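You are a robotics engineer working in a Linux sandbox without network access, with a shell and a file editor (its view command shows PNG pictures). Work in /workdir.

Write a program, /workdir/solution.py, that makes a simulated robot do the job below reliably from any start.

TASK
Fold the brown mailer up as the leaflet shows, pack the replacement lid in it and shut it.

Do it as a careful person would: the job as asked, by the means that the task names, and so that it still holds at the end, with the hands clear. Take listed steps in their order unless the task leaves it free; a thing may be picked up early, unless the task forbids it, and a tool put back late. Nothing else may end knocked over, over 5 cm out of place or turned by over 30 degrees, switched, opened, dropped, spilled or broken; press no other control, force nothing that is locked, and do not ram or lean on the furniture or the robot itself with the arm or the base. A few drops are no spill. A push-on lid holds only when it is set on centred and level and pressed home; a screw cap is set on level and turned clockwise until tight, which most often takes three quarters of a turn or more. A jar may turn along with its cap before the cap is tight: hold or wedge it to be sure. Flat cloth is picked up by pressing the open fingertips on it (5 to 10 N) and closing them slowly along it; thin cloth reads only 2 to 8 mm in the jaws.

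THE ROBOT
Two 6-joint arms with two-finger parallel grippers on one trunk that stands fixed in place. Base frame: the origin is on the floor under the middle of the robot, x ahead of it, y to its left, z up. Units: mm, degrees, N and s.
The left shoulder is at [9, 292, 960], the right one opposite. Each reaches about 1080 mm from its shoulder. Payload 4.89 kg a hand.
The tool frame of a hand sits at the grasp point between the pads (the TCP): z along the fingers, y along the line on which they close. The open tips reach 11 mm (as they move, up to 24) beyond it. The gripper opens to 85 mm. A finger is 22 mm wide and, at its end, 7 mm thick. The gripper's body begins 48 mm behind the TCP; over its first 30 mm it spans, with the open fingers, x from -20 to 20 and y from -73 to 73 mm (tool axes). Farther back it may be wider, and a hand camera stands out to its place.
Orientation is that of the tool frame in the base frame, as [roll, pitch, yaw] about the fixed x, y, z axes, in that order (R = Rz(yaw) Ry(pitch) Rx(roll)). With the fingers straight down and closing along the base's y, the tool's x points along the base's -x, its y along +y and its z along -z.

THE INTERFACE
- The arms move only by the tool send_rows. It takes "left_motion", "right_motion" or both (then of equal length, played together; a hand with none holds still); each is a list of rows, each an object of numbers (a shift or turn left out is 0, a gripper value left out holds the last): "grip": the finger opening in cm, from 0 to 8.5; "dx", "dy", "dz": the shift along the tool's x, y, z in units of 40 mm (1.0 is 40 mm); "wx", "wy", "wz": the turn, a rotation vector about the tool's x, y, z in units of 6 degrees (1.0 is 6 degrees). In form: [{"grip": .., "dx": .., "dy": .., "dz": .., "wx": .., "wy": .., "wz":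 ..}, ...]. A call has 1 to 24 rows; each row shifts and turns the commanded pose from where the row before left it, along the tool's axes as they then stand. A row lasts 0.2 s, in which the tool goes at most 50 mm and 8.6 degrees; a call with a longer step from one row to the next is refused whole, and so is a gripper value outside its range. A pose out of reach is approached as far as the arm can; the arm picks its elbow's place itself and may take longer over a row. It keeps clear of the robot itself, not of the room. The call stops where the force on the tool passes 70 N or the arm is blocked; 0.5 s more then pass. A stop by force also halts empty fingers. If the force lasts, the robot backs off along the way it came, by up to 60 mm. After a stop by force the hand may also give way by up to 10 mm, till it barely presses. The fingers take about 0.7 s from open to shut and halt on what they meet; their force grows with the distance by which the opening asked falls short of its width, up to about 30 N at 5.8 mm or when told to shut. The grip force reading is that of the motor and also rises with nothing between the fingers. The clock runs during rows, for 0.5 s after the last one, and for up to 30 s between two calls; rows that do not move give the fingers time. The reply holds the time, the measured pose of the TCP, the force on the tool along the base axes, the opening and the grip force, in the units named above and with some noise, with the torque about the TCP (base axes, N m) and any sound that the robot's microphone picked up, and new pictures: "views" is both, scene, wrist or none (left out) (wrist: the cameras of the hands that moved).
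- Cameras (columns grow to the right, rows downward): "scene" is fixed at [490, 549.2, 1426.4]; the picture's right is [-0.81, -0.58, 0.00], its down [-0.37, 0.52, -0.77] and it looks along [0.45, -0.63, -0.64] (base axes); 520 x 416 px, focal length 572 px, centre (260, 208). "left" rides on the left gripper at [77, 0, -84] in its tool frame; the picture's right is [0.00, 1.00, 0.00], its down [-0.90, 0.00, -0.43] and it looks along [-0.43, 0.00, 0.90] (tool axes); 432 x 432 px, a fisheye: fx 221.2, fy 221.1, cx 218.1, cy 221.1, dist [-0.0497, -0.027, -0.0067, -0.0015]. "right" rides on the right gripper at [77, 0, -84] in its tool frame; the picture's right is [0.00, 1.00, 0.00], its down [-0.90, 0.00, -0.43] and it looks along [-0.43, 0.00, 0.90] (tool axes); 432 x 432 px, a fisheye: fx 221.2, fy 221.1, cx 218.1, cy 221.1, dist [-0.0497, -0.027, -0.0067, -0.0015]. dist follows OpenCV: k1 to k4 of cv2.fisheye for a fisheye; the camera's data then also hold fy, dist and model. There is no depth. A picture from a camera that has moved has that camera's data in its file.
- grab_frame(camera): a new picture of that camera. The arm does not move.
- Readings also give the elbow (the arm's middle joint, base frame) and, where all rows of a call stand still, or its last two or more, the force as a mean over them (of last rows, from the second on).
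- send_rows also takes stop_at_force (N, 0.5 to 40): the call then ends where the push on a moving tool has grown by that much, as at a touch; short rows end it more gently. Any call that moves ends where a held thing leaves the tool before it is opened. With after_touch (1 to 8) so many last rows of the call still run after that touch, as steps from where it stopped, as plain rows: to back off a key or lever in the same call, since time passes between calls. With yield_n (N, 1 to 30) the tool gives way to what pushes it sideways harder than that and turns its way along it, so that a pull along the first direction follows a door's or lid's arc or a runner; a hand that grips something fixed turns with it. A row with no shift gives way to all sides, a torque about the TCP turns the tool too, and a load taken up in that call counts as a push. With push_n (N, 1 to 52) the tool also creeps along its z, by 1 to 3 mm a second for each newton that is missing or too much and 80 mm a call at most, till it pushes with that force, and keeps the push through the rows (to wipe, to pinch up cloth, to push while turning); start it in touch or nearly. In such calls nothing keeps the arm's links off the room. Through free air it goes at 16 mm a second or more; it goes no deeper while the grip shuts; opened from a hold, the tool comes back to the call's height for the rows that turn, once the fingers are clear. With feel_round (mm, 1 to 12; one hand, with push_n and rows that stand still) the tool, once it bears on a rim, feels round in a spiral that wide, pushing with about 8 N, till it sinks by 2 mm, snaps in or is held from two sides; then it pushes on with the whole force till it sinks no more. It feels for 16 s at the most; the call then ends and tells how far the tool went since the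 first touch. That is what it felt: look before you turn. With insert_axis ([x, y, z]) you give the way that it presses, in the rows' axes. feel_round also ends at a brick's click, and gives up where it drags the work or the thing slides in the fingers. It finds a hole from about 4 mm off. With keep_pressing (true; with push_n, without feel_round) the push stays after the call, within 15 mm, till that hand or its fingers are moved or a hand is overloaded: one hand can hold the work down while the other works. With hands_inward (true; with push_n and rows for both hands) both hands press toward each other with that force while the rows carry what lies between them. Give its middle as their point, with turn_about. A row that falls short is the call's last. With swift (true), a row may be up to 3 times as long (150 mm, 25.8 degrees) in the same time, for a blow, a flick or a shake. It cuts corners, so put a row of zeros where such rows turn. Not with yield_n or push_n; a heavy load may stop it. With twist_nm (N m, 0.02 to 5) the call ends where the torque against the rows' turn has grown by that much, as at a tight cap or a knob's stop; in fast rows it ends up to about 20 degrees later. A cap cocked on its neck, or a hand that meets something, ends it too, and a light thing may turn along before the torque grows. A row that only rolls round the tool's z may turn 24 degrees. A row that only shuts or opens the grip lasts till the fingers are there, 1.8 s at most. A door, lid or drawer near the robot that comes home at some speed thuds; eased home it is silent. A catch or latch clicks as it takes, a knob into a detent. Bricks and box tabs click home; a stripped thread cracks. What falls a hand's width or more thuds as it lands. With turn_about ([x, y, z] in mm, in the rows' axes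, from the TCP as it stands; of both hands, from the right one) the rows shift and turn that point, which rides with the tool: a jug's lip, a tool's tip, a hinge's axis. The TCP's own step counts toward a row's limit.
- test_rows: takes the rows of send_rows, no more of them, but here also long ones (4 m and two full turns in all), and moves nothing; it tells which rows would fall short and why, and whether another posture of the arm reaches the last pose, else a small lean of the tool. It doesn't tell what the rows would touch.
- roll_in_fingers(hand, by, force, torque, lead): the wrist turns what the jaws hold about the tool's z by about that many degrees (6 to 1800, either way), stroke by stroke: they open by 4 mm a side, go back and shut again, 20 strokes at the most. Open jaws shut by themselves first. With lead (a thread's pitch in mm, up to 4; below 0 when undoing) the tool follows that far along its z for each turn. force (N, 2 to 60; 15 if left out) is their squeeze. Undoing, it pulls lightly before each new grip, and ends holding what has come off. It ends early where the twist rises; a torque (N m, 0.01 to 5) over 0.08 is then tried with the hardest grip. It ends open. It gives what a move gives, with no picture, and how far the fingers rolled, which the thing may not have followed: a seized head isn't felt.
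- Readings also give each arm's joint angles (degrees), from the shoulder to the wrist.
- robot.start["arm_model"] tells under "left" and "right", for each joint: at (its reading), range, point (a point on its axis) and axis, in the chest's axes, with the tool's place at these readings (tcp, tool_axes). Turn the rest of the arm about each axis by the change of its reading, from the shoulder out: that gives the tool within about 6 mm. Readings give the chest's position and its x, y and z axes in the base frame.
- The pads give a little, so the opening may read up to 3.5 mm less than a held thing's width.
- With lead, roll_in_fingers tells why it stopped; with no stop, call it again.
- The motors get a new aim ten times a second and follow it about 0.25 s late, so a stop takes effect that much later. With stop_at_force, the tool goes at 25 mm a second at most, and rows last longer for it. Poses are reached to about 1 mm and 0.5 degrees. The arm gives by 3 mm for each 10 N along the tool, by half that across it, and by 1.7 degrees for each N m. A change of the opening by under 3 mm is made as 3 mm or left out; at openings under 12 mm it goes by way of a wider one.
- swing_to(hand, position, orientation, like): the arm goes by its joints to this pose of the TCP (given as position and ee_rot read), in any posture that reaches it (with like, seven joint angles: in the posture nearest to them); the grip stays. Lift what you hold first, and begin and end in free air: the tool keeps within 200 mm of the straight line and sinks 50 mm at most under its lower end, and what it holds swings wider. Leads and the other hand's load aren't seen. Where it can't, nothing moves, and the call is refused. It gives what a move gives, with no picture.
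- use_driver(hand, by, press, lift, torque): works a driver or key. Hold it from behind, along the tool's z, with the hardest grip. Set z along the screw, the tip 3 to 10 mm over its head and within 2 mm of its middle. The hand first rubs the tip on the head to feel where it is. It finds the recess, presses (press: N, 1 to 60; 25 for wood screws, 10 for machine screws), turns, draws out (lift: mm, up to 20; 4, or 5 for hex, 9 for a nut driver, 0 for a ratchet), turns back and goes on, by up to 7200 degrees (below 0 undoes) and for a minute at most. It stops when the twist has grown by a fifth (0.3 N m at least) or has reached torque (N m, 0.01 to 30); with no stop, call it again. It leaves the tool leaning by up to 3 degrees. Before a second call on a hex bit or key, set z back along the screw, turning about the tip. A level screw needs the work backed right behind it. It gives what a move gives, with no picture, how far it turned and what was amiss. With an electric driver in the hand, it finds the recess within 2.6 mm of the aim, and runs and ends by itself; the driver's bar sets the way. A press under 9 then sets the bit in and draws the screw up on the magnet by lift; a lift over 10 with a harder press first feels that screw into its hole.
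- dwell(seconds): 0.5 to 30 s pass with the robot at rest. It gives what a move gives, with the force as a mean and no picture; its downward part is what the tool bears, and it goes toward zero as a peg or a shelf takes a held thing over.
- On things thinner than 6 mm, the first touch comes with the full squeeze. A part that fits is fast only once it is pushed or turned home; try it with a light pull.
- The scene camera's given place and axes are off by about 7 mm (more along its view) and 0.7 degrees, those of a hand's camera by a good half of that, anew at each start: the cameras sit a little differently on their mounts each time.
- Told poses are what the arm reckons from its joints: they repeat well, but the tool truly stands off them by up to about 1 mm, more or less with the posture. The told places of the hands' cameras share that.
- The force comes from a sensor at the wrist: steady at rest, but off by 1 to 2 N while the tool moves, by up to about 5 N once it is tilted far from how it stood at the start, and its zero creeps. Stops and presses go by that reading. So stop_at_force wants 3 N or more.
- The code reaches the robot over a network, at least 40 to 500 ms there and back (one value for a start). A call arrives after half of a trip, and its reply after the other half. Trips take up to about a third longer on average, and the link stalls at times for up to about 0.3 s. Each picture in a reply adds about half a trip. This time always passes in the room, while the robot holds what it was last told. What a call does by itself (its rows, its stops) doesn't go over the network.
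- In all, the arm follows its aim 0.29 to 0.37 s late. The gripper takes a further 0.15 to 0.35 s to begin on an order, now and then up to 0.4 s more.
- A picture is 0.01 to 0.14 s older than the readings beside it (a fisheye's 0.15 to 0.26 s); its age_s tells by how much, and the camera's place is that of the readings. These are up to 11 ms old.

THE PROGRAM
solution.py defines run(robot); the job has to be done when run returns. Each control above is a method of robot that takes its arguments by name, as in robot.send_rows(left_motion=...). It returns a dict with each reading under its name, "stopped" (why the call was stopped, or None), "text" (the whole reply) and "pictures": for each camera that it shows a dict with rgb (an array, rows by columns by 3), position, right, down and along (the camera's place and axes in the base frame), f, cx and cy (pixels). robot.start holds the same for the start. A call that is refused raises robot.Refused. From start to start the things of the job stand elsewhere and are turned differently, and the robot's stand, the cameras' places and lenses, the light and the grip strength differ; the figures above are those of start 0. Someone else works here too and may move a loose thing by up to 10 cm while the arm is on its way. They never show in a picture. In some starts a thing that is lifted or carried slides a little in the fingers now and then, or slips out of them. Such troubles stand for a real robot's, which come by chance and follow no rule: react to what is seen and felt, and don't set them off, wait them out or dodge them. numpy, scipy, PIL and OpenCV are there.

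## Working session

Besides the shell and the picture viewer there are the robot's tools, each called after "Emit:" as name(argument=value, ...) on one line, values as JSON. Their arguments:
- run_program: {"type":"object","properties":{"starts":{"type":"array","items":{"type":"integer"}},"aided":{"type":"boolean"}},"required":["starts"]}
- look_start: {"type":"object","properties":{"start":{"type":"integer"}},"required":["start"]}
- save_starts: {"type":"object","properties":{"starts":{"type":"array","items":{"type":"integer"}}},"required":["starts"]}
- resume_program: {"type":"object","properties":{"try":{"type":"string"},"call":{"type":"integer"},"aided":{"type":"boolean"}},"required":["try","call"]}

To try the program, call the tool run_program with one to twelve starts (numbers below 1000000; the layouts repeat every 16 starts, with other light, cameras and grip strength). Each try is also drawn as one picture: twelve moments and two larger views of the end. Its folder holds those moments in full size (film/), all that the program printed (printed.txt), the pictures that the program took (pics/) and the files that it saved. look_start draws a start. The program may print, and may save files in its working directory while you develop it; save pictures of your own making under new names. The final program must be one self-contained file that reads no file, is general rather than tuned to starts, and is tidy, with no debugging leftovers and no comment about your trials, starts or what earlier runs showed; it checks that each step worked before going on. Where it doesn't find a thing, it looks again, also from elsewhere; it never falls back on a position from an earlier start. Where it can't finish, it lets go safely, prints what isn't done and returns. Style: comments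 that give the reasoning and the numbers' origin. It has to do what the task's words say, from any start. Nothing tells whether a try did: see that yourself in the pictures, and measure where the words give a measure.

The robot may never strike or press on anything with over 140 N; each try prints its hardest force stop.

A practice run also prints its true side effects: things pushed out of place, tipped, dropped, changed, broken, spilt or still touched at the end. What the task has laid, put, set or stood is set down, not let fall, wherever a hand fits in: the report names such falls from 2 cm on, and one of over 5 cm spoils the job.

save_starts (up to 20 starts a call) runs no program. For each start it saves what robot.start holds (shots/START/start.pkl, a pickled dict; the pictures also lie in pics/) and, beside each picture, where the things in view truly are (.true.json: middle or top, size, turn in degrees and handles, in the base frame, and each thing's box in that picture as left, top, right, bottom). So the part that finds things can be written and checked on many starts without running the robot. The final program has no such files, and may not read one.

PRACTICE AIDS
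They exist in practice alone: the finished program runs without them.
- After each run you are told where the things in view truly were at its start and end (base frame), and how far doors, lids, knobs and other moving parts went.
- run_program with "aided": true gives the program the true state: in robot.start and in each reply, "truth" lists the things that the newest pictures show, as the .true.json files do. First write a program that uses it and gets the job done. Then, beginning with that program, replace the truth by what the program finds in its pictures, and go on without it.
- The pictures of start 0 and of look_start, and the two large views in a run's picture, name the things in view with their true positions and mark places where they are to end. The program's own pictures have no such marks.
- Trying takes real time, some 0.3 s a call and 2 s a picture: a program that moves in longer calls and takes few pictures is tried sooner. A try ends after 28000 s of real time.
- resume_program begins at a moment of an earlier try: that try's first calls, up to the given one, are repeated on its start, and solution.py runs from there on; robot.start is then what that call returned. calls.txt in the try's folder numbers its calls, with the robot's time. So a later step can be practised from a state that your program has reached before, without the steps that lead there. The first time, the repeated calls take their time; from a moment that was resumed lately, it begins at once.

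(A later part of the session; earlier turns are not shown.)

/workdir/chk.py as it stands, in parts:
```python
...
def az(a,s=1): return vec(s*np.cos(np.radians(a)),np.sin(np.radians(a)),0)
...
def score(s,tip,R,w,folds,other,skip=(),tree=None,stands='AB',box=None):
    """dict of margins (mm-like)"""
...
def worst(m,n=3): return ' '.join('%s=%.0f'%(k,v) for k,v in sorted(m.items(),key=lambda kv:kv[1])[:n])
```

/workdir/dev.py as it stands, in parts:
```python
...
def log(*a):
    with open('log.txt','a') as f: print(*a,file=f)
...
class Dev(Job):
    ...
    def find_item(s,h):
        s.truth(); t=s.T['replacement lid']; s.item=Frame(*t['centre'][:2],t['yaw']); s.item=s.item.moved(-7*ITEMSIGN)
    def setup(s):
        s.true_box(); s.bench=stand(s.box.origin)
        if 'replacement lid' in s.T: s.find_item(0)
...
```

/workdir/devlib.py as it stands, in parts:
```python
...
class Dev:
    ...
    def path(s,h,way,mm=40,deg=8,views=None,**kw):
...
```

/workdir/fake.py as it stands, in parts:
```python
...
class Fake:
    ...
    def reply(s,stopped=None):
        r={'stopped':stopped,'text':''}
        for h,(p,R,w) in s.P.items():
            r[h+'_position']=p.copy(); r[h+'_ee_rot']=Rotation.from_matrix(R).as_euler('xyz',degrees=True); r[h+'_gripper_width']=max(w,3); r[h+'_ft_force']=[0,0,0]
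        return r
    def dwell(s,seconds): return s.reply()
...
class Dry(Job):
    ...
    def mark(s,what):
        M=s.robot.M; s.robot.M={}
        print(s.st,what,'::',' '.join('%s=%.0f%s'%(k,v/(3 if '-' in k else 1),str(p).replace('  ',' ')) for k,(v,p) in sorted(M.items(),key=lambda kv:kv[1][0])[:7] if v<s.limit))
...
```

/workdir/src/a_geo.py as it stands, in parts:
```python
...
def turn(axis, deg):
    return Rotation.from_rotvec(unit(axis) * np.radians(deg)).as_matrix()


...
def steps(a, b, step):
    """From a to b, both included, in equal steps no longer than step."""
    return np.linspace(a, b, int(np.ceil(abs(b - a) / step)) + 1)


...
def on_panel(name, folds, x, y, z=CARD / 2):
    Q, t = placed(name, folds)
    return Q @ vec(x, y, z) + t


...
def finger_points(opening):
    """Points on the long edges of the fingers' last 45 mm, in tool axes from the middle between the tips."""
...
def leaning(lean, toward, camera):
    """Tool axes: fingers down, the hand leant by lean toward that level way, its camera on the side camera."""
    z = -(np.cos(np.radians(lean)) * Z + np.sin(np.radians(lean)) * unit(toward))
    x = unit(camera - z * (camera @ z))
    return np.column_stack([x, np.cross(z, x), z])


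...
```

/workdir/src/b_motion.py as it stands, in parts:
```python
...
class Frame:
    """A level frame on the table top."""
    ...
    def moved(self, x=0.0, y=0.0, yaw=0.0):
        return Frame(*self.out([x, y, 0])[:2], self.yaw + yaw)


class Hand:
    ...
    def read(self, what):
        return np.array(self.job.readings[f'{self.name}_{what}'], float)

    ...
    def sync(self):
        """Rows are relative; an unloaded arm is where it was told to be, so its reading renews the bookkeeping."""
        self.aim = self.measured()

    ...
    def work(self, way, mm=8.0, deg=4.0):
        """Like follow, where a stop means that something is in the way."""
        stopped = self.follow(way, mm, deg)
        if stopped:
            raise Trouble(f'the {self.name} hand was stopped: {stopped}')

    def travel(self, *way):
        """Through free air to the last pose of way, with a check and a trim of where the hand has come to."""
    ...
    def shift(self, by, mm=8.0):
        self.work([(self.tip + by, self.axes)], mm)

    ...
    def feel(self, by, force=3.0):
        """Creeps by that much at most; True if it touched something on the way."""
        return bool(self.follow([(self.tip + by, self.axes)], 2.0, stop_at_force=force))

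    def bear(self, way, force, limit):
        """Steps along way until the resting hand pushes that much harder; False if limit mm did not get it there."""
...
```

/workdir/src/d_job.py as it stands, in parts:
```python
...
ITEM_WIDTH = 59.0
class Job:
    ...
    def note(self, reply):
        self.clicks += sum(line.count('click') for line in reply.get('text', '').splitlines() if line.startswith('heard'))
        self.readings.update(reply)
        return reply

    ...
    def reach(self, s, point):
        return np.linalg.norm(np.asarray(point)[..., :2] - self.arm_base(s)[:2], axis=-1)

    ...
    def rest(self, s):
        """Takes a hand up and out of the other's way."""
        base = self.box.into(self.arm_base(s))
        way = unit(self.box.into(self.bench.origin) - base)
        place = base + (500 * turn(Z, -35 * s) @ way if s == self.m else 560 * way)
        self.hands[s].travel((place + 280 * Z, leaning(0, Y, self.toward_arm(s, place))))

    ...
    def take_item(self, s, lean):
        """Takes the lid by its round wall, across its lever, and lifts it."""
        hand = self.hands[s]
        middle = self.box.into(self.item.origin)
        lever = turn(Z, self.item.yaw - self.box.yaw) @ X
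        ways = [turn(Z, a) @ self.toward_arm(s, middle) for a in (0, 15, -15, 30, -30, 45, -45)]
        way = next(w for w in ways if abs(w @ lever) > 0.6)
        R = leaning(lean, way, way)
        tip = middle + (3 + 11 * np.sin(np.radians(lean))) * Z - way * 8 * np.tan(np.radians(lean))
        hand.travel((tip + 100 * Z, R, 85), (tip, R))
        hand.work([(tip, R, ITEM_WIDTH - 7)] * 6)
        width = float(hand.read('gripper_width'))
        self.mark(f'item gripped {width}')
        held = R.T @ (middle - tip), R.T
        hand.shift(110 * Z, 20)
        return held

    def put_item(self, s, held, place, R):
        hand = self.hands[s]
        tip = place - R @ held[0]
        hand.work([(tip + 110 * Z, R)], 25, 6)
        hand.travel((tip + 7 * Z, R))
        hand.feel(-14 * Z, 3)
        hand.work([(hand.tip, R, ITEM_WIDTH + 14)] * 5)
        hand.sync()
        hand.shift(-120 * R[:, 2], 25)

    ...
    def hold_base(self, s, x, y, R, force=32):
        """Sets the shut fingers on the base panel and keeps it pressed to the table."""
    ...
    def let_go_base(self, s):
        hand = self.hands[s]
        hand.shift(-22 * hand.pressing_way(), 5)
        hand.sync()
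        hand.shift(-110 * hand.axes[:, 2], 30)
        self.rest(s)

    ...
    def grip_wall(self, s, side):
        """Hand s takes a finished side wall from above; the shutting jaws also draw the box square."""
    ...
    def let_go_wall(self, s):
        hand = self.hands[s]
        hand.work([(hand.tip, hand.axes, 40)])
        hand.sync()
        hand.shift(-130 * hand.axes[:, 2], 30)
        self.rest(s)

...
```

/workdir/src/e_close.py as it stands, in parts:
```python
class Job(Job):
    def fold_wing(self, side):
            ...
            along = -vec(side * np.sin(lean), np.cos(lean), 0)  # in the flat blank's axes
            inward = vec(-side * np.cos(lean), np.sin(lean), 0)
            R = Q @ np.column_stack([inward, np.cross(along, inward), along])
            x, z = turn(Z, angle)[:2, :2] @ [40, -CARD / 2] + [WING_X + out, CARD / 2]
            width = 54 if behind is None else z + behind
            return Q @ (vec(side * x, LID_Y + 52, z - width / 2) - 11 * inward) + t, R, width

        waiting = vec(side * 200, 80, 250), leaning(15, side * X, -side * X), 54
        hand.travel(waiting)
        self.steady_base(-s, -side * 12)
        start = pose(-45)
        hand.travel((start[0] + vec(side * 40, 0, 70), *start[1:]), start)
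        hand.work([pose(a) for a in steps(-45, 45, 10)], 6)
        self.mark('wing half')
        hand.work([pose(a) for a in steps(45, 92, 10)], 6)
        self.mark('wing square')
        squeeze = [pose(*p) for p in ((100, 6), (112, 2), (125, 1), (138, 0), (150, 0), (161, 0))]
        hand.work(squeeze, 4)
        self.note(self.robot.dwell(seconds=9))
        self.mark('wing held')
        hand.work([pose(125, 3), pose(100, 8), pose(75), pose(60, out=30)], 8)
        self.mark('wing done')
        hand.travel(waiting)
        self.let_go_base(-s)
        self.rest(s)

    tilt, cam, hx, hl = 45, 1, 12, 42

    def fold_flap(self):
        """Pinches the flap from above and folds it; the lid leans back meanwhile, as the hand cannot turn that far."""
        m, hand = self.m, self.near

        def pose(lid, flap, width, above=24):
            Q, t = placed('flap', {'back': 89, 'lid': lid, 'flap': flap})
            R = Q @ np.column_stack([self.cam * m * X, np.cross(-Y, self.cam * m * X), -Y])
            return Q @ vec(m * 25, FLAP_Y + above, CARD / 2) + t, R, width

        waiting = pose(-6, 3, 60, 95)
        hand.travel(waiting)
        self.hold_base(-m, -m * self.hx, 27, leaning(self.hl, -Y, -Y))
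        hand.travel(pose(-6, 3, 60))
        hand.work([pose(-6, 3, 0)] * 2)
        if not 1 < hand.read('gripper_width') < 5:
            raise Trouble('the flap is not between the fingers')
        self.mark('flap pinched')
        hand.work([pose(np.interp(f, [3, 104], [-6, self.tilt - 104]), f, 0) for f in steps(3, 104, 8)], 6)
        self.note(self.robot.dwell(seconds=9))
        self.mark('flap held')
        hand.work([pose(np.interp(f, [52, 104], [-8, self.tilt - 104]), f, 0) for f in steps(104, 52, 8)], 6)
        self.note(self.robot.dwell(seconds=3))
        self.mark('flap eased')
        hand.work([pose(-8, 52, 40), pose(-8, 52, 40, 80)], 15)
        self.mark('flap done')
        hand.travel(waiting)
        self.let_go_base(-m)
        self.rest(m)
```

```bash
cd /workdir && python - <<'EOF'
import re
s=open('src/e_close.py').read()
s=s.replace("tilt, cam, hx, hl = 45, 1, 12, 42","tilt, cam, hx, hy, hl, ha, fx = 45, 1, 12, 27, 42, 0, 25")
s=s.replace("self.hold_base(-m, -m * self.hx, 27, leaning(self.hl, -Y, -Y))","way = turn(Z, -m * self.ha) @ -Y\n        self.hold_base(-m, -m * self.hx, self.hy, leaning(self.hl, way, way))")
s=s.replace("vec(m * 25, FLAP_Y","vec(m * self.fx, FLAP_Y")
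open('src/e_close.py','w').write(s)
EOF
cat > t1.py <<'EOF'
from fake import *
import fake
F={'front':89,'back':89,'lid':-7,'flap':3}
for s in (1,-1): F.update({('front ear',s):90,('back ear',s):90,('outer',s):90,('top',s):93,('inner',s):87,('wing',s):96})
og=fake.gaps; fake.gaps=lambda *a: [g for g in og(*a) if not (g[2] in('base','Rw','Lw','flap','lid'))]
for tilt,hx,hy,hl,ha,fx in ((40,-10,20,38,45,40),(40,-20,10,42,60,40),(40,-10,0,42,75,40),(40,0,20,35,35,40)):
  print(tilt,hx,hy,hl,ha,fx)
  for st in 'BA':
        j=Dry(st,F); j.limit=40; j.tilt,j.hx,j.hy,j.hl,j.ha,j.fx=tilt,hx,hy,hl,ha,fx
        j.mark=lambda w,m=j.mark: m(w) if w=='end' else 0
        j.fold_flap(); j.mark('end')
EOF
python t1.py
```

```text
40 -10 20 38 45 40
B end :: r:link-front=-3[-10 20  9] r:cam-front=-3[-10 20 17] r:cam-Rfe=0[-10 20 17] r:cam-Ri=0[-10 20 17] r:cam-Rt=2[-12 22 26] r:cam-Ro=2[-10 20 13]
A end :: r:link-front=-3[-10 20  9] r:cam-front=-3[-10 20 17] r:cam-Rfe=0[-10 20 17] r:cam-Ri=0[-10 20 17] r:cam-Rt=2[-12 22 26] r:cam-Ro=2[-10 20 13]
40 -20 10 42 60 40
B end :: r:link-front=-3[-20 10 17] r:cam-front=-3[-20 10 17] r:cam-Ro=-3[-20 10 17] r:cam-Rfe=-3[-20 10 17] r:cam-Ri=-3[-20 10 17] r:cam-Rt=-2[-21 10 14] r:wall=30[ 44 -27 99]
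A end :: r:link-front=-3[-20 10 17] r:cam-front=-3[-20 10 17] r:cam-Ro=-3[-20 10 17] r:cam-Rfe=-3[-20 10 17] r:cam-Ri=-3[-20 10 17] r:cam-Rt=-2[-21 10 14]
40 -10 0 42 75 40
B end :: r:link-front=-3[-10  0 17] r:cam-Ro=-3[-10  0 17] r:cam-Rt=-3[-10  0  9] r:cam-Ri=-3[-10  0  9] r:cam-Rfe=-3[-10  0  9] r:body-Rt=-1[-10  0  9] r:wall=-0[ 61 -19 99]
A end :: r:link-front=-3[-10  0 17] r:cam-Ro=-3[-10  0 17] r:cam-Rt=-3[-10  0  9] r:cam-Ri=-3[-10  0  9] r:cam-Rfe=-3[-10  0  9] r:body-Rt=-1[-10  0  9]
40 0 20 35 35 40
B end :: r:link-front=-1[ 0 20 8] r:cam-front=0[ 0 20 8] r:link-Rt=5[ 0 20 8] r:link-Ri=5[ 0 20 8] r:link-Ro=9[ 0 20 8] r:cam-Rt=10[ 0 20 14] r:cam-Ri=13[ 0 21 13]
A end :: r:link-front=-1[ 0 20 8] r:cam-front=0[ 0 20 8] r:link-Rt=5[ 0 20 8] r:link-Ri=5[ 0 20 8] r:link-Ro=9[ 0 20 8] r:cam-Rt=10[ 0 20 14] r:cam-Ri=13[ 0 21 13]
```

```bash
cd /workdir && python - <<'EOF'
import re
s=open('src/e_close.py').read()
s=s.replace("way = turn(Z, -m * self.ha) @ -Y\n        self.hold_base(-m, -m * self.hx, self.hy, leaning(self.hl, way, way))","self.grip_wall(-m, -m)")
s=s.replace("""        hand.travel(waiting)
        self.let_go_base(-m)
        self.rest(m)""","""        hand.travel(waiting)
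        self.let_go_wall(-m)
        self.rest(m)""")
open('src/e_close.py','w').write(s)
s=open('fake.py').read()
s=s.replace("r[h+'_gripper_width']=max(w,3)","r[h+'_gripper_width']=max(w,9 if p[2]<820 else 3)")
open('fake.py','w').write(s)
EOF
cat > t1.py <<'EOF'
from fake import *
import fake
F={'front':89,'back':89,'lid':-7,'flap':3}
for s in (1,-1): F.update({('front ear',s):90,('back ear',s):90,('outer',s):90,('top',s):93,('inner',s):87,('wing',s):96})
og=fake.gaps; fake.gaps=lambda *a: [g for g in og(*a) if not (g[2] in('base','flap','lid') or g[1]=='fing' and g[2] in ('Ri','Ro','Rt','Rfe','Rbe'))]
for tilt,fx in ((40,25),(40,45),(30,45),(50,45)):
  print(tilt,fx)
  for st in 'BA':
        j=Dry(st,F); j.limit=40; j.tilt,j.fx=tilt,fx
        j.mark=lambda w,m=j.mark: m(w) if w=='end' else 0
        j.fold_flap(); j.mark('end')
EOF
python t1.py
```

```text
40 25
B end :: r:link-Rt=2[90 9 35] r:link-Ro=3[90 9 35] r:link-Ri=3[90 9 35] r:link-Rfe=9[90 9 35]
A end :: r:link-Rt=2[90 9 35] r:link-Ro=3[90 9 35] r:link-Ri=3[90 9 35] l:arms w2.w2=27[-25 134 138] r:link-Rfe=9[90 9 35] l:arms w2.w3=30[-25 114 161] l:arms w1.w3=32[-25 101 170]
40 45
B end :: r:link-Rt=2[90 9 35] r:link-Ro=3[90 9 35] r:link-Ri=3[90 9 35] r:link-Rfe=9[90 9 35] l:link-Lw=12[-45 142 125]
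A end :: r:link-Rt=2[90 9 35] r:link-Ro=3[90 9 35] r:link-Ri=3[90 9 35] r:link-Rfe=9[90 9 35] l:link-Lw=12[-45 142 125]
30 45
B end :: r:link-Rt=2[90 9 35] r:link-Ro=3[90 9 35] r:link-Ri=3[90 9 35] r:link-Rfe=9[90 9 35]
A end :: r:link-Rt=2[90 9 35] r:link-Ro=3[90 9 35] r:link-Ri=3[90 9 35] r:link-Rfe=9[90 9 35]
50 45
B end :: r:link-Rt=2[90 9 35] r:link-Ro=3[90 9 35] r:link-Ri=3[90 9 35] r:link-Rfe=9[90 9 35] l:link-Lw=11[-45 129 138]
A end :: r:link-Rt=2[90 9 35] r:link-Ro=3[90 9 35] r:link-Ri=3[90 9 35] r:link-Rfe=9[90 9 35] l:link-Lw=11[-45 129 138]
```

```bash
cd /workdir && python - <<'EOF'
import re
s=open('src/e_close.py').read()
s=s.replace("    tilt, cam, hx, hy, hl, ha, fx = 45, 1, 12, 27, 42, 0, 25\n\n","")
s=s.replace("self.cam * m * X","m * X").replace("m * self.fx","m * 40").replace("self.tilt - 104","-58")
s=s.replace("""        hand.travel(waiting)
        self.let_go_wall(-m)
        self.rest(m)""","""        hand.travel(waiting)
        self.far.work([(self.far.tip + 36 * Y, self.far.axes)] * 2, 4)  # the box no longer needs to overhang
        self.box = self.box.moved(0, 36)
        self.let_go_wall(-m)
        self.rest(m)""")
open('src/e_close.py','w').write(s)
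EOF
cat > solution.py <<'EOF'
import sys,time
sys.path.insert(0,'/workdir')
from dev import *
def run(robot):
    j=Dev(robot); j.setup()
    try:
        j.fold_flap(); j.mark('end')
    except Trouble as e: log('TROUBLE',e); j.mark('trouble')
EOF
```

```text
(no output)
```

Emit:
resume_program(try="050_start3", call=640, aided=true)

```text
start 3: the program ran to its end; ended at 1016 s after 50 calls; force stops 0; side effects: none; picture: runs/051_start3/film.png
truly, at the start (base frame, mm): brown mailer middle [598.0, 566.0, 741.0], turned 8.0 degrees; replacement lid middle [691.0, 350.0, 756.0], turned 157.0 degrees; brown mailer inside top [597.0, 570.0, 743.0], turned 8.0 degrees; brown mailer left wall top middle [444.0, 544.0, 741.0], turned to 0.0 degrees (shut 90.0, open 0.0); brown mailer left outer wall middle [476.0, 549.0, 741.0], turned to -0.0 degrees (shut 90.0, open 0.0); brown mailer left inner wall middle [413.0, 540.0, 741.0], turned to 0.0 degrees (shut 90.0, open 0.0); brown mailer left back ear middle [472.0, 633.0, 741.0], turned to 0.0 degrees (shut 90.0, open 0.0); brown mailer left front ear middle [496.0, 467.0, 741.0], turned to -0.0 degrees (shut 90.0, open 0.0); brown mailer back wall middle [586.0, 651.0, 741.0], turned to -0.0 degrees (shut 90.0, open 0.0); brown mailer left lid wing middle [471.0, 720.0, 741.0], turned to 0.0 degrees (shut 90.0, open 0.0); brown mailer front wall middle [610.0, 482.0, 741.0], turned to 0.0 degrees (shut 90.0, open 0.0); brown mailer lid middle [574.0, 734.0, 741.0], turned to -0.0 degrees (shut 90.0, open 0.0); brown mailer right outer wall middle [719.0, 584.0, 741.0], turned to -0.0 degrees (shut 90.0, open 0.0); brown mailer right back ear middle [699.0, 666.0, 741.0], turned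 to 0.0 degrees (shut 90.0, open 0.0); brown mailer tuck flap middle [562.0, 814.0, 741.0], turned to -0.0 degrees (shut 90.0, open 0.0); brown mailer right front ear middle [723.0, 499.0, 741.0], turned to -0.0 degrees (shut 90.0, open 0.0)
truly, at the end (base frame, mm): brown mailer middle [596.0, 392.0, 741.0], turned -44.0 degrees; replacement lid middle [920.0, 339.0, 756.0], turned 163.0 degrees; brown mailer inside top [599.0, 395.0, 743.0], turned -44.0 degrees; brown mailer left lid wing middle [577.0, 487.0, 859.0], turned to 97.2 degrees (shut 90.0, open 0.0); brown mailer tuck flap middle [651.0, 449.0, 924.0], turned to 53.3 degrees (shut 90.0, open 0.0); brown mailer left wall top middle [531.0, 455.0, 799.0], turned to 93.0 degrees (shut 90.0, open 0.0); brown mailer lid middle [648.0, 446.0, 851.0], turned to -20.5 degrees (shut 90.0, open 0.0); brown mailer left outer wall middle [529.0, 457.0, 771.0], turned to 89.5 degrees (shut 90.0, open 0.0); brown mailer left inner wall middle [534.0, 452.0, 771.0], turned to 86.3 degrees (shut 90.0, open 0.0); brown mailer back wall middle [635.0, 433.0, 771.0], turned to 90.7 degrees (shut 90.0, open 0.0); brown mailer right lid wing middle [692.0, 376.0, 859.0], turned to 95.0 degrees (shut 90.0, open 0.0); brown mailer front wall middle [557.0, 351.0, 770.0], turned to 89.6 degrees (shut 90.0, open 0.0); brown mailer right wall top middle [662.0, 330.0, 799.0], turned to 92.1 degrees (shut 90.0, open 0.0); brown mailer right inner wall middle [659.0, 332.0, 771.0], turned to 87.2 degrees (shut 90.0, open 0.0)
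truly, parts that move: brown mailer left wall top turns from 90 (shut) to 0 (open) degrees: 0 at the start, 0 to 93.3 on the way, 93 at the end; brown mailer left outer wall turns from 90 (shut) to 0 (open) degrees: -0 at the start, -0 to 89.5 on the way, 89.5 at the end; brown mailer left inner wall turns from 90 (shut) to 0 (open) degrees: 0 at the start, 0 to 86.3 on the way, 86.3 at the end; brown mailer left back ear turns from 90 (shut) to 0 (open) degrees: 0 at the start, 0 to 89.5 on the way, 89.5 at the end; brown mailer left front ear turns from 90 (shut) to 0 (open) degrees: -0 at the start, -0 to -0 on the way, -0 at the end; brown mailer back wall turns from 90 (shut) to 0 (open) degrees: -0 at the start, -0 to 91.3 on the way, 90.7 at the end; brown mailer left lid wing turns from 90 (shut) to 0 (open) degrees: 0 at the start, 0 to 162.9 on the way, 97.2 at the end; brown mailer front wall turns from 90 (shut) to 0 (open) degrees: 0 at the start, 0 to 89.6 on the way, 89.6 at the end
```

```bash
cd /workdir && ./lastlog 260
```

```text
/workdir/runs/051_start3/
#23 flap pinched: off [-1.8 -0.2] 0.1 | Li=86 Lo=90 Lt=93 Lw=97 Rfe=90 Ri=87 Ro=90 Rt=93 Rw=95 back=90 flap=3 front=90 lid=-7 | l F[1 0 0] w2.9 r F[0 0 0] w9.6
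#28 flap held: off [-1.4 -0.7] 0.1 tilt 1 z[744.0, 742.0, 742.0, 743.0] | Lbe=90 Li=86 Lo=90 Lt=93 Lw=97 Rfe=90 Ri=87 Ro=90 Rt=93 Rw=95 back=86 flap=101 front=90 lid=-52 | l F[ 0 -1  1] w2.9 r F[ 0 -1 -2] w9.6
#33 flap eased: off [-1.4 -0.5] 0.1 | Lbe=90 Li=86 Lo=90 Lt=93 Lw=97 Rfe=90 Ri=87 Ro=90 Rt=93 Rw=95 back=91 flap=53 front=90 lid=-11 | l F[ 0  0 -2] w3.2 r F[ 0 -1  0] w9.6
#37 flap done: off [-1.3 -0.3] 0.0 tilt 1 z[743.0, 742.0, 742.0, 743.0] | Li=86 Lo=90 Lt=93 Lw=97 Rfe=90 Ri=87 Ro=90 Rt=93 Rw=95 back=91 flap=53 front=90 lid=-20 | l F[ 0  0 -2] w40.0 r F[ 1 -1 -2] w9.6
#50 end: off [-0.6 -0.6] -0.2 | Li=86 Lo=90 Lt=93 Lw=97 Ri=87 Rt=92 Rw=95 back=91 flap=53 front=90 lid=-20 | l F[0 0 0] w60.1 r F[ 0  0 -1] w40.4
```

```bash
cd /workdir && python - <<'EOF'
s=open('src/e_close.py').read()
a=s.index("        hand.work([pose(np.interp(f, [3, 104]")
b=s.index("        self.mark('flap done')")
s=s[:a]+"""        hand.work([pose(-6 - 60 * k, 3 + 113 * k, 0) for k in steps(0, 1, 0.08)], 6)
        self.note(self.robot.dwell(seconds=9))
        self.mark('flap held')
        hand.work([pose(-66 + 74 * k, 116 - 70 * k, 0) for k in steps(0, 1, 0.08)], 6)
        self.note(self.robot.dwell(seconds=8))  # just past upright, the lid forgets that it was bent back
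        self.mark('flap eased')
        hand.work([pose(-2, 54, 0), pose(-2, 54, 40), pose(-2, 54, 40, 80)], 10)
"""+s[b:]
s+='''
    def pack_item(self):
        s = min(self.hands, key=lambda s: self.reach(s, self.item.origin))
        hand, R = self.hands[s], leaning(25, -Y, -Y)  # leaning, the hand passes under the flap
        grasp, lever = self.take_item(s, 25)
        place = vec(0, 3, CARD) - 7 * R @ lever
        tip = place - R @ grasp
        hand.work([(hand.tip + (290 - hand.tip[2]) * Z, hand.axes)], 30)
        hand.work([(vec(s * 60, -80, 290), R), (vec(0, -70, 170), R), (tip + vec(0, -14, 72), R), (tip + 30 * Z, R)], 25, 6)
        self.mark('item over')
        hand.travel((tip + 7 * Z, R))
        hand.feel(-14 * Z, 3)
        self.mark('item down')
        hand.work([(hand.tip, R, ITEM_WIDTH + 14)] * 5)
        hand.sync()
        hand.work([(hand.tip + vec(0, -14, 72), R), (vec(0, -70, 170), R), (vec(s * 60, -80, 290), R)], 25)
        self.rest(s)

    def lid_pose(self, ajar, flap, on_flap=0.0):
        """The point of the outer face that far along the flap from its crease, with the lid ajar by that angle."""
        return on_panel('flap', {'back': 90, 'lid': 90 - ajar, 'flap': flap}, 0, FLAP_Y + on_flap, 0)

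    def lower_lid(self):
        """Brings the lid down with the flap outside, so that it stays half shut.

        The fingertips bear on the flap next to its crease, so steeply that the box neither slides nor tips.
        """
        hand, R = self.near, leaning(0, Y, -Y)

        def pose(ajar):
            edge = self.lid_pose(ajar, 62, np.interp(ajar, [60, 100], [11, 17]))  # the tips' front edge is here
            return vec(0, edge[1] + 10, max(edge[2], self.lid_pose(ajar, 0)[2])), R

        first = pose(104)[0]
        hand.travel((first + 100 * Z, R, 0), (first + 15 * Z, R))
        hand.work([pose(a) for a in steps(104, 60, 5)], 5)
        self.mark('lid 60')
        hand.work([pose(a) for a in steps(60, 14, 5)], 5)
        self.note(self.robot.dwell(seconds=9))
        self.mark('lid 14')
        hand.work([pose(a) for a in steps(14, 55, 8)], 6)
        hand.shift(60 * Z, 20)
        self.mark('lid lowered')

    def tuck_flap(self):
        """One hand backs the box; the edge of the other's front pad curls the flap in over the front wall."""
        m, back, front = self.m, self.near, self.far
        R = leaning(30, Y, m * X)
        stop = vec(0, BACK_Y + CARD / 2 + 6.5, 46)
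        around = [(vec(0, 90, 210), leaning(10, Y, m * X)), (stop + 25 * Y + 40 * Z, R), (stop + 8 * Y, R), (stop, R)]
        back.travel(*around)
        self.mark('backed')
        R, width = leaning(25, -Y, -Y), 60

        def pose(ajar, flap, on_flap=38):
            return self.lid_pose(ajar, flap, on_flap) + width / 2 * np.cross(R[:, 2], -X), R, width

        first = pose(50, 50)
        front.travel((first[0] - 110 * R[:, 2], R, width), first)
        for way in (((42, 60), (35, 68)), ((32, 76), (31, 86)), ((32, 97), (34, 109)), ((28, 109), (22, 106))):
            front.work([pose(*p) for p in way], 3)
            self.mark(f'tuck {way[-1]}')
        front.work([(front.tip + vec(0, -30, 6), R), (front.tip + vec(0, -70, 90), R)], 8)
        self.mark('tucked')
        self.rest(-m)
        back.travel(*around[::-1])

    def press_lid(self):
        hand, R = self.near, leaning(0, Y, -Y)
        way = [(on_panel('lid', {'back': 90, 'lid': 90 - a}, 0, FLAP_Y - 12, 0) - 10 * Y * (a > 0) * 0, R) for a in steps(36, 6, 5)]
        hand.travel((way[0][0] + 50 * Z, R, 0), way[0])
        hand.work(way, 4)
        self.mark('nearly shut')
        hand.feel(-22 * Z, 4)
        self.mark(f'touch {hand.true_tip}')
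        hand.bear(-Z, 6, 10)
        self.note(self.robot.dwell(seconds=9))
        self.mark(f'pressed {hand.true_tip}')
        hand.shift(15 * Z, 3)
        hand.shift(150 * Z, 30)
        self.rest(self.m)
'''
open('src/e_close.py','w').write(s)
s=open('src/d_job.py').read()
s=s.replace("held = R.T @ (middle - tip), R.T\n","held = R.T @ (middle - tip), R.T @ -lever\n").replace("tip = place - R @ held[0]","tip = place - R @ held[0]")
open('src/d_job.py','w').write(s)
EOF
cat > t1.py <<'EOF'
from fake import *
import fake
F={'front':89,'back':90,'lid':-7,'flap':3}
for s in (1,-1): F.update({('front ear',s):90,('back ear',s):90,('outer',s):90,('top',s):93,('inner',s):87,('wing',s):96})
og=fake.gaps
for st in 'BA':
    fake.gaps=lambda *a: [g for g in og(*a) if not (g[2] in('base','flap','lid') or g[1]=='fing' and g[2] in ('Ri','Ro','Rt','Rfe','Rbe'))]
    j=Dry(st,F); j.limit=35
    j.item=j.bench.moved(250,225,30) if st=='B' else Frame(735,-300,20)
    j.fold_flap(); j.mark('end')
    fake.gaps=lambda *a: [g for g in og(*a) if not (g[2] in('base',))]
    j.folds.update(lid=0,flap=54); j.pack_item(); j.mark('packed')
    fake.gaps=lambda *a: [g for g in og(*a) if not (g[2] in('base','flap','lid','Lw','Rw'))]
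    j.lower_lid()
    fake.gaps=lambda *a: [g for g in og(*a) if not (g[2] in('base','flap'))]
    j.folds.update(lid=58,flap=95); j.tuck_flap(); j.mark('x'); j.folds.update(lid=90,flap=90); j.press_lid(); j.mark('end')
EOF
python t1.py
```

```text
B flap pinched :: r:link-Rt=2[90 9 35] r:link-Ro=3[90 9 35] r:link-Ri=3[90 9 35] r:link-Rfe=9[90 9 35]
B flap held :: l:body-Lw=11[-40 140 118]
B flap eased :: l:body-Lw=11[-40 140 118]
B flap done :: 
B end :: r:link-Rw=-3[90 44 36] r:body-Rw=-2[90 44 36] r:box-Rw=-2[90 44 36] r:fing-Rw=1[90 44 36] r:fing-back=1[90 44 36] r:link-Rt=3[90 12 36] r:link-Ro=4[90 12 36]
B item gripped 52.0 :: 
B item over :: l:box-flap=6[ 1 7 62] l:link-Rw=11[ 1 14 41]
B item down :: 
B packed :: l:box-flap=4[ 1 0 84] l:link-Rw=10[ 1 4 60] l:link-Lw=11[ 1 4 60]
B lid 60 :: 
B lid 14 :: 
B lid lowered :: 
B backed :: l:fing-back=-1[ 0 64 46] l:fing-lid=1[ 0 64 46]
B tuck (35, 68) :: r:fing-lid=-1[ 0 -39 116]
B tuck (31, 86) :: r:fing-lid=-3[ 0 -38 113]
B tuck (34, 109) :: r:fing-lid=-3[ 0 -31 98]
B tuck (22, 106) :: r:fing-lid=-3[ 0 -19 95] r:link-lid=-3[ 0 -23 76]
B tucked :: r:link-lid=0[ 0 -31 77] r:fing-lid=0[ 0 -31 77]
B x :: l:fing-back=-1[ 0 64 46] l:fing-lid=1[ 0 64 46]
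B nearly shut :: l:fing-lid=10[ 0 -40 71]
B touch [  0.  -40.4  61.4] :: l:fing-lid=0[ 0 -40 61] l:fing-front=5[ 0 -40 61]
B pressed [  0.  -40.4  50.6] :: l:fing-lid=-3[ 0 -40 59] l:fing-front=4[ 0 -40 51]
B end :: l:fing-lid=-3[ 0 -40 54] l:fing-front=4[ 0 -40 54]
A flap pinched :: r:link-Rt=2[90 9 35] r:link-Ro=3[90 9 35] r:link-Ri=3[90 9 35] r:link-Rfe=9[90 9 35]
A flap held :: l:body-Lw=11[-40 140 118]
A flap eased :: l:body-Lw=11[-40 140 118]
A flap done :: 
A end :: r:link-Rw=-3[90 44 36] r:body-Rw=-2[90 44 36] r:box-Rw=-2[90 44 36] r:fing-Rw=1[90 44 36] r:fing-back=1[90 44 36] r:link-Rt=3[90 12 36] r:link-Ro=4[90 12 36]
A item gripped 52.0 :: 
A item over :: r:box-flap=6[-1 7 62] r:link-Lw=11[-1 14 41]
A item down :: 
A packed :: r:box-flap=4[-1 0 84] r:link-Lw=10[-1 4 60] r:link-Rw=11[-1 4 60]
A lid 60 :: 
A lid 14 :: 
A lid lowered :: 
A backed :: l:fing-back=-1[ 0 65 46] l:fing-lid=1[ 0 65 46]
A tuck (35, 68) :: r:arms w2.elbow=-40[ 0 -71 258] r:fing-lid=-1[ 0 -39 116] r:arms w3.elbow=3[ 60 -113 262]
A tuck (31, 86) :: r:fing-lid=-3[ 0 -38 113]
A tuck (34, 109) :: r:fing-lid=-3[ 0 -31 98]
A tuck (22, 106) :: r:fing-lid=-3[ 0 -19 95] r:link-lid=-3[ 0 -23 76]
A tucked :: r:arms w3.elbow=-38[ 0 -93 166] r:link-lid=0[ 0 -31 77] r:fing-lid=0[ 0 -31 77]
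A x :: r:arms w3.elbow=-39[ 30 -112 180] l:fing-back=-1[ 0 64 46] l:fing-lid=1[ 0 64 46] r:arms w2.elbow=10[ 90 -148 208]
A nearly shut :: l:fing-lid=10[ 0 -40 71]
A touch [ -0.  -40.4  61.4] :: l:fing-lid=0[ 0 -40 61] l:fing-front=5[ 0 -40 61]
A pressed [ -0.  -40.4  50.6] :: l:fing-lid=-3[ 0 -40 59] l:fing-front=4[ 0 -40 51]
A end :: l:fing-lid=-3[ 0 -40 54] l:fing-front=4[ 0 -40 54]
```

```bash
cd /workdir && cat > t2.py <<'EOF'
from chk import *
F={'front':89,'back':90,'lid':45,'flap':60}
for s in (1,-1): F.update({('front ear',s):90,('back ear',s):90,('outer',s):90,('top',s):93,('inner',s):87,('wing',s):96})
Rr=leaning(25,-Y,-Y)
others=[(vec(0,-39,116)-110*Rr[:,2],Rr,70),(vec(0,-39,116),Rr,70),(vec(0,-19,76),Rr,70)]
res=[]
for lean in (0,15,25,35,45):
  for a in (90,120,140,160,180):
    if lean==0 and a>90: continue
    for cam in (90,135,180,225,270):
        R=leaning(lean,az(a),az(cam)); P=finger_points(0)@R.T
        P=P[P[:,2]<14]
        tip=vec(0,58-P[:,1].min(),44)
        m={}
        for o in others:
            for k,v in score(-1,tip,R,0,F,o,skip=('back','lid'),box=(0,36,0)).items(): m[k]=min(v,m.get(k,1e9))
        res.append((min(m.values()),lean,a,cam,worst(m)))
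for r in sorted(res)[::-1][:14]: print(r)
EOF
python t2.py
```

```text
(np.float64(15.173998247191761), 15, 140, 180, 'armsA elbow/w3=15 armsA w2/w3=20 hands=22')
(np.float64(14.433371453869034), 25, 160, 180, 'link-lid=14 armsA elbow/w3=15 hands=21')
(np.float64(14.134557803011177), 25, 160, 225, 'armsA elbow/w3=14 hands=22 cam-lid=24')
(np.float64(14.090718014736154), 25, 160, 135, 'armsA elbow/w3=14 link-lid=18 q7A=20')
(np.float64(13.756843586529321), 15, 160, 135, 'armsA w2/w3=14 armsA w2/link=16 link-lid=19')
(np.float64(13.743913442445297), 15, 140, 225, 'armsA elbow/w3=14 hands=20 armsA w2/w3=22')
(np.float64(13.74309808357912), 15, 160, 225, 'armsA w2/w3=14 armsA w2/link=16 hands=16')
(np.float64(13.723975387934786), 15, 140, 135, 'armsA elbow/w3=14 armsA w2/w3=22 link-lid=25')
(np.float64(12.323656837376326), 15, 160, 180, 'armsA w2/w3=12 armsA w2/link=14 link-lid=16')
(np.float64(9.578242186332211), 15, 120, 180, 'armsA elbow/w3=10 hands=25 armsA w2/w3=26')
(np.float64(9.467270845611342), 35, 160, 270, 'hands=9 armsA elbow/w3=10 cam-lid=10')
(np.float64(9.101959268924738), 35, 160, 180, 'armsA elbow/w3=9 link-lid=12 hands=23')
(np.float64(8.354232263907221), 35, 160, 225, 'armsA elbow/w3=8 link-lid=27 hands=27')
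(np.float64(8.260377645067592), 35, 160, 135, 'armsA elbow/w3=8 q7A=12 link-lid=16')
```

```bash
cd /workdir && python - <<'EOF'
s=open('src/e_close.py').read()
a=s.index("        R = leaning(30, Y, m * X)\n        stop")
b=s.index("        back.travel(*around)")
s=s[:a]+"""        R = leaning(18, vec(m * 0.82, 0.57, 0), m * X)  # leaning aside keeps its elbow off the other wrist
        points = finger_points(0) @ R.T
        stop = vec(0, BACK_Y + CARD / 2, 46) - min(points[points[:, 2] < 14], key=lambda p: p[1])
        around = [(stop + vec(m * 30, 30, 160), R), (stop + 20 * Y + 20 * Z, R), (stop + 8 * Y, R), (stop, R)]
"""+s[b:]
s=s.replace("R, width = leaning(25, -Y, -Y), 60","R, width = leaning(25, -Y, -Y), 68")
s=s.replace("""        grasp, lever = self.take_item(s, 25)
        place = vec(0, 3, CARD) - 7 * R @ lever
        tip = place - R @ grasp
""","""        tip = CARD * Z - R @ self.take_item(s, 25)
""")
s=s.replace(" - 10 * Y * (a > 0) * 0","")
open('src/e_close.py','w').write(s)
s=open('src/d_job.py').read()
s=s.replace("held = R.T @ (middle - tip), R.T @ -lever\n","held = R.T @ (middle - tip)\n").replace("tip = place - R @ held[0]","tip = place - R @ held")
open('src/d_job.py','w').write(s)
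EOF
python t1.py | grep -v -e "^B flap" -e "^A flap" -e end
cat > solution.py <<'EOF'
import sys,time
sys.path.insert(0,'/workdir')
from dev import *
def run(robot):
    j=Dev(robot); j.setup()
    try:
        j.fold_flap(); j.mark('end')
        j.find_item(0); j.pack_item(); j.mark('packed')
        j.lower_lid(); j.tuck_flap(); j.press_lid(); j.mark('end')
    except Trouble as e: log('TROUBLE',e); j.mark('trouble')
EOF
```

```text
B item gripped 52.0 :: 
B item over :: 
B item down :: 
B packed :: 
B lid 60 :: 
B lid 14 :: 
B lid lowered :: 
B backed :: l:fing-back=0[13 70 39] l:fing-lid=3[13 70 39]
B tuck (35, 68) :: r:fing-lid=-1[ 0 -35 117] r:arms link.w2=33[ 0 -37 193]
B tuck (31, 86) :: r:fing-lid=-3[ 0 -35 115]
B tuck (34, 109) :: r:fing-lid=-3[ 0 -27 100]
B tuck (22, 106) :: r:fing-lid=-3[ 0 -15 96] r:link-lid=-3[ 0 -20 77]
B tucked :: r:fing-lid=-3[ 0 -27 79] r:link-lid=0[ 0 -27 79]
B x :: l:fing-back=0[13 70 39] l:fing-lid=3[13 70 39]
B nearly shut :: l:fing-lid=10[ 0 -40 71]
B touch [  0.  -40.4  61.4] :: l:fing-lid=0[ 0 -40 61] l:fing-front=5[ 0 -40 61]
B pressed [  0.  -40.4  50.6] :: l:fing-lid=-3[ 0 -40 59] l:fing-front=4[ 0 -40 51]
A item gripped 52.0 :: 
A item over :: 
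A item down :: 
A packed :: 
A lid 60 :: 
A lid 14 :: 
A lid lowered :: 
A backed :: l:fing-back=0[13 70 39] l:fing-lid=3[13 70 39]
A tuck (35, 68) :: r:fing-lid=-1[ 0 -35 117] r:arms w3.w2=11[ 0 -21 160] r:arms link.w2=18[ 0 -52 226] r:arms w2.elbow=24[ 0 -68 259] r:arms w3.elbow=30[ 30 -89 261]
A tuck (31, 86) :: r:fing-lid=-3[ 0 -35 115]
A tuck (34, 109) :: r:fing-lid=-3[ 0 -27 100] r:arms w3.w2=29[ 0 -15 99]
A tuck (22, 106) :: r:fing-lid=-3[ 0 -15 96] r:link-lid=-3[ 0 -20 77] r:arms w3.w2=30[ 0 -15 96]
A tucked :: r:fing-lid=-3[ 0 -27 79] r:link-lid=0[ 0 -27 79]
A x :: l:fing-back=0[13 70 39] l:fing-lid=3[13 70 39]
A nearly shut :: l:fing-lid=10[ 0 -40 71]
A touch [ -0.  -40.4  61.4] :: l:fing-lid=0[ 0 -40 61] l:fing-front=5[ 0 -40 61]
A pressed [ -0.  -40.4  50.6] :: l:fing-lid=-3[ 0 -40 59] l:fing-front=4[ 0 -40 51]
```

Emit:
resume_program(try="050_start3", call=640, aided=true)

```text
start 3: the program ran to its end; ended at 1157 s after 154 calls; force stops 0; side effects: none; picture: runs/052_start3/film.png
truly, at the start (base frame, mm): brown mailer middle [598.0, 566.0, 741.0], turned 8.0 degrees; replacement lid middle [691.0, 350.0, 756.0], turned 157.0 degrees; brown mailer inside top [597.0, 570.0, 743.0], turned 8.0 degrees; brown mailer left wall top middle [444.0, 544.0, 741.0], turned to 0.0 degrees (shut 90.0, open 0.0); brown mailer left outer wall middle [476.0, 549.0, 741.0], turned to -0.0 degrees (shut 90.0, open 0.0); brown mailer left inner wall middle [413.0, 540.0, 741.0], turned to 0.0 degrees (shut 90.0, open 0.0); brown mailer left back ear middle [472.0, 633.0, 741.0], turned to 0.0 degrees (shut 90.0, open 0.0); brown mailer left front ear middle [496.0, 467.0, 741.0], turned to -0.0 degrees (shut 90.0, open 0.0);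 brown mailer back wall middle [586.0, 651.0, 741.0], turned to -0.0 degrees (shut 90.0, open 0.0); brown mailer left lid wing middle [471.0, 720.0, 741.0], turned to 0.0 degrees (shut 90.0, open 0.0); brown mailer front wall middle [610.0, 482.0, 741.0], turned to 0.0 degrees (shut 90.0, open 0.0); brown mailer lid middle [574.0, 734.0, 741.0], turned to -0.0 degrees (shut 90.0, open 0.0); brown mailer right outer wall middle [719.0, 584.0, 741.0], turned to -0.0 degrees (shut 90.0, open 0.0); brown mailer right back ear middle [699.0, 666.0, 741.0], turned to 0.0 degrees (shut 90.0, open 0.0); brown mailer tuck flap middle [562.0, 814.0, 741.0], turned to -0.0 degrees (shut 90.0, open 0.0); brown mailer right front ear middle [723.0, 499.0, 741.0], turned to -0.0 degrees (shut 90.0, open 0.0)
truly, at the end (base frame, mm): brown mailer middle [560.0, 384.0, 741.0], turned -47.0 degrees; replacement lid middle [582.0, 368.0, 759.0], turned -149.0 degrees; brown mailer left lid wing middle [504.0, 441.0, 815.0], turned to 96.9 degrees (shut 90.0, open 0.0); brown mailer left wall top middle [499.0, 451.0, 799.0], turned to 92.9 degrees (shut 90.0, open 0.0); brown mailer left outer wall middle [497.0, 453.0, 771.0], turned to 89.5 degrees (shut 90.0, open 0.0); brown mailer left inner wall middle [501.0, 448.0, 771.0], turned to 86.4 degrees (shut 90.0, open 0.0); brown mailer lid middle [568.0, 392.0, 832.0], turned to 52.9 degrees (shut 90.0, open 0.0); brown mailer tuck flap middle [517.0, 345.0, 855.0], turned to 55.5 degrees (shut 90.0, open 0.0); brown mailer back wall middle [601.0, 422.0, 771.0], turned to 91.3 degrees (shut 90.0, open 0.0); brown mailer front wall middle [519.0, 346.0, 770.0], turned to 90.9 degrees (shut 90.0, open 0.0); brown mailer right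 lid wing middle [612.0, 324.0, 815.0], turned to 94.7 degrees (shut 90.0, open 0.0); brown mailer right wall top middle [621.0, 318.0, 799.0], turned to 91.8 degrees (shut 90.0, open 0.0)
truly, parts that move: brown mailer left wall top turns from 90 (shut) to 0 (open) degrees: 0 at the start, 0 to 93.1 on the way, 92.9 at the end; brown mailer left outer wall turns from 90 (shut) to 0 (open) degrees: -0 at the start, -0 to 89.5 on the way, 89.5 at the end; brown mailer left inner wall turns from 90 (shut) to 0 (open) degrees: 0 at the start, 0 to 86.4 on the way, 86.4 at the end; brown mailer left back ear turns from 90 (shut) to 0 (open) degrees: 0 at the start, 0 to 89.5 on the way, 89.5 at the end; brown mailer left front ear turns from 90 (shut) to 0 (open) degrees: -0 at the start, -0 to -0 on the way, -0 at the end; brown mailer back wall turns from 90 (shut) to 0 (open) degrees: -0 at the start, -0 to 91.3 on the way, 91.3 at the end; brown mailer left lid wing turns from 90 (shut) to 0 (open) degrees: 0 at the start, 0 to 97.3 on the way, 96.9 at the end; brown mailer front wall turns from 90 (shut) to 0 (open) degrees: 0 at the start, 0 to 91 on the way, 90.9 at the end
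```

```bash
cd /workdir && ./lastlog 260
```

```text
/workdir/runs/052_start3/
#21 flap pinched: off [-1.7 -0.7] -0.1 | Li=86 Lo=90 Lt=93 Lw=97 Rfe=90 Ri=87 Ro=90 Rt=93 Rw=95 back=90 flap=4 front=90 lid=-7 | l F[0 0 0] w2.9 r F[ 0 -1  0] w9.6
#27 flap held: off [-2.  -1.2] 0.1 tilt 1 z[743.0, 742.0, 742.0, 742.0] | Lbe=90 Li=86 Lo=90 Lt=93 Lw=97 Rfe=90 Ri=87 Ro=90 Rt=93 Rw=95 back=87 flap=114 front=90 lid=-61 | l F[ 0 -1  0] w2.9 r F[ 0  0 -2] w9.6
#33 flap eased: off [-1.8 -1.3] 0.3 | Li=86 Lo=90 Lt=93 Lw=97 Rfe=90 Ri=87 Ro=90 Rt=93 Rw=95 back=91 flap=48 front=90 lid=4 | l F[ 0  1 -2] w3.2 r F[ 1 -2 -2] w9.6
#37 flap done: off [-1.9 -1.3] 0.5 | Li=86 Lo=90 Lt=93 Lw=97 Rfe=90 Ri=87 Ro=90 Rt=93 Rw=95 back=91 flap=56 front=90 lid=-6 | l F[ 0  0 -3] w40.0 r F[ 0 -1 -2] w9.6
#50 end: off [-1.4 -1.7] 0.4 | Li=86 Lo=90 Lt=93 Lw=97 Ri=87 Rt=92 Rw=95 back=91 flap=56 front=90 lid=-6 | l F[0 0 0] w60.1 r F[0 0 0] w40.4
#60 item gripped 58.4: off [-23.9  -5.5] 2.6 | Li=86 Lo=90 Lt=93 Lw=97 Ri=87 Rt=92 Rw=95 back=91 flap=66 front=90 lid=-6 | l F[ 0  0 -2] w58.4 r F[0 0 0] w40.4
#67 item over: off [-23.9  -5.5] 2.6 | Li=86 Lo=90 Lt=93 Lw=97 Ri=87 Ro=90 Rt=92 Rw=95 back=91 flap=66 front=90 lid=-6 | l F[ 0  0 -1] w58.4 r F[ 0  0 -1] w40.4
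#73 item down: off [-23.9  -5.5] 2.6 | Li=86 Lo=90 Lt=93 Lw=97 Ri=87 Ro=90 Rt=92 Rw=95 back=91 flap=66 front=90 lid=-6 | l F[ 0  0 -1] w58.4 r F[ 0  0 -1] w40.4
#82 packed: off [-17.5  -7.2] 3.6 | Li=86 Lo=90 Lt=93 Lw=97 Ri=87 Ro=90 Rt=92 Rw=95 back=91 flap=66 front=90 lid=-7 | l F[0 0 0] w73.2 r F[ 0  0 -1] w40.4
#87 lid 60: off [-17.9  -5.3] 3.7 tilt 3 z[747.0, 741.0, 744.0, 744.0] | Li=86 Lo=90 Lt=93 Lw=97 Ri=87 Ro=90 Rt=92 back=91 flap=73 front=90 lid=27 | l F[ 2 -2  9] w0.0 r F[-1  0  0] w40.4
#92 lid 14: off [-21.3   5.4] 3.6 | Li=86 Lo=90 Lt=93 Lw=97 Ri=87 Ro=90 Rt=92 back=91 flap=67 front=90 lid=74 | l F[0 0 2] w0.0 r F[ 0  0 -1] w40.4
#97 lid lowered: off [-21.1   6. ] 3.7 | Li=86 Lo=90 Lt=93 Lw=97 Ri=87 Ro=90 Rt=92 back=91 flap=67 front=90 lid=45 | l F[ 0 -1  0] w0.0 r F[-1  0  0] w40.4
#104 backed: off [-21.1   1.2] 2.7 | Lbe=90 Li=86 Lo=90 Lt=93 Lw=97 Ri=87 Rt=92 Rw=95 back=91 flap=67 front=90 lid=44 | l F[0 1 0] w0.0 r F[0 1 0] w40.4
#112 tuck (35, 68): off [-23.4   2.4] 0.4 | Lbe=90 Li=86 Lo=90 Lt=93 Lw=97 Ro=90 Rt=92 Rw=95 back=91 flap=68 front=90 lid=59 | l F[-1  3  1] w0.0 r F[ 0 -4  1] w66.8
#116 tuck (31, 86): off [-23.6   1.8] 0.6 | Lbe=90 Li=86 Lo=90 Lt=93 Lw=97 Ro=90 Rt=92 back=91 flap=67 front=90 lid=70 | l F[0 1 0] w0.0 r F[ 1 -1 -1] w65.7
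#120 tuck (34, 109): off [-23.9   2. ] 0.7 | Lbe=90 Li=86 Lo=90 Lt=93 Lw=97 Ro=90 Rt=92 back=91 flap=67 front=90 lid=67 | l F[0 1 0] w0.0 r F[ 0 -1  0] w68.8
#124 tuck (22, 106): off [-24.    1.2] 0.7 | Lbe=90 Li=86 Lo=90 Lt=93 Lw=97 Ri=88 Ro=90 Rt=92 back=91 flap=67 front=90 lid=82 | l F[0 1 0] w0.0 r F[0 0 1] w68.8
#128 tucked: off [-21.5 -31.7] -3.7 | Lbe=90 Li=86 Lo=90 Lt=93 Lw=97 Ri=88 Ro=90 Rt=92 back=91 flap=67 front=90 lid=47 | l F[0 1 0] w0.0 r F[ 1 -1 -1] w68.8
#136 nearly shut: off [-21.6 -31.7] -3.7 | Lbe=90 Li=86 Lo=90 Lt=93 Lw=97 Ri=88 Ro=90 Rt=92 Rw=95 back=91 flap=67 front=90 lid=80 | l F[0 0 2] w0.0 r F[0 0 0] w68.8
#140 touch [ -0.2 -40.7  66.1]: off [-21.6 -31.7] -3.8 | Li=86 Lo=90 Lt=93 Lw=97 Ri=88 Ro=90 Rt=92 Rw=95 flap=59 front=90 lid=84 | l F[1 0 2] w0.0 r F[0 0 0] w68.8
#147 pressed [ -0.3 -40.8  64.4]: off [-21.6 -31.5] -3.6 | Li=86 Lo=90 Lt=93 Lw=97 Ri=88 Ro=90 Rt=92 flap=56 front=91 lid=86 | l F[ 1 -2  7] w0.0 r F[0 0 0] w68.8
#154 end: off [-21.7 -31.3] -3.5 | Li=86 Lo=90 Lt=93 Lw=97 Ri=88 Rt=92 Rw=95 back=91 flap=56 front=91 lid=53 | l F[0 0 0] w0.0 r F[0 0 0] w68.8
```

```bash
cd /workdir && ls runs/052_start3/pics | tail -40; sed -n 742,772p runs/052_start3/calls.txt | cut -c1-150
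```

```text
823_left.json
823_left.png
824_right.json
824_right.png
826_scene.json
826_scene.png
827_left.json
827_left.png
828_right.json
828_right.png
830_scene.json
830_scene.png
831_left.json
831_left.png
832_right.json
832_right.png
838_scene.json
838_scene.png
839_left.json
839_left.png
840_right.json
840_right.png
842_scene.json
842_scene.png
843_left.json
843_left.png
844_right.json
844_right.png
849_scene.json
849_scene.png
850_left.json
850_left.png
851_right.json
851_right.png
856_scene.json
856_scene.png
857_left.json
857_left.png
858_right.json
858_right.png
742 1097.4 s grab_frame
743 1097.5 s grab_frame
744 1097.5 s grab_frame
745 1100.8 s send_rows
746 1101.9 s send_rows
747 1103.0 s send_rows
748 1104.0 s send_rows
749 1108.6 s send_rows
750 1108.8 s grab_frame
751 1108.9 s grab_frame
752 1109.0 s grab_frame
753 1111.7 s send_rows
754 1111.7 s grab_frame
755 1111.8 s grab_frame
756 1111.9 s grab_frame
757 1113.8 s send_rows
758 1113.9 s grab_frame
759 1114.0 s grab_frame
760 1114.1 s grab_frame
761 1116.4 s send_rows
762 1116.5 s grab_frame
763 1116.6 s grab_frame
764 1116.7 s grab_frame
765 1120.5 s send_rows
766 1120.6 s grab_frame
767 1120.7 s grab_frame
768 1120.8 s grab_frame
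769 1123.5 s send_rows
770 1124.5 s send_rows
771 1126.8 s send_rows
772 1130.5 s send_rows
```

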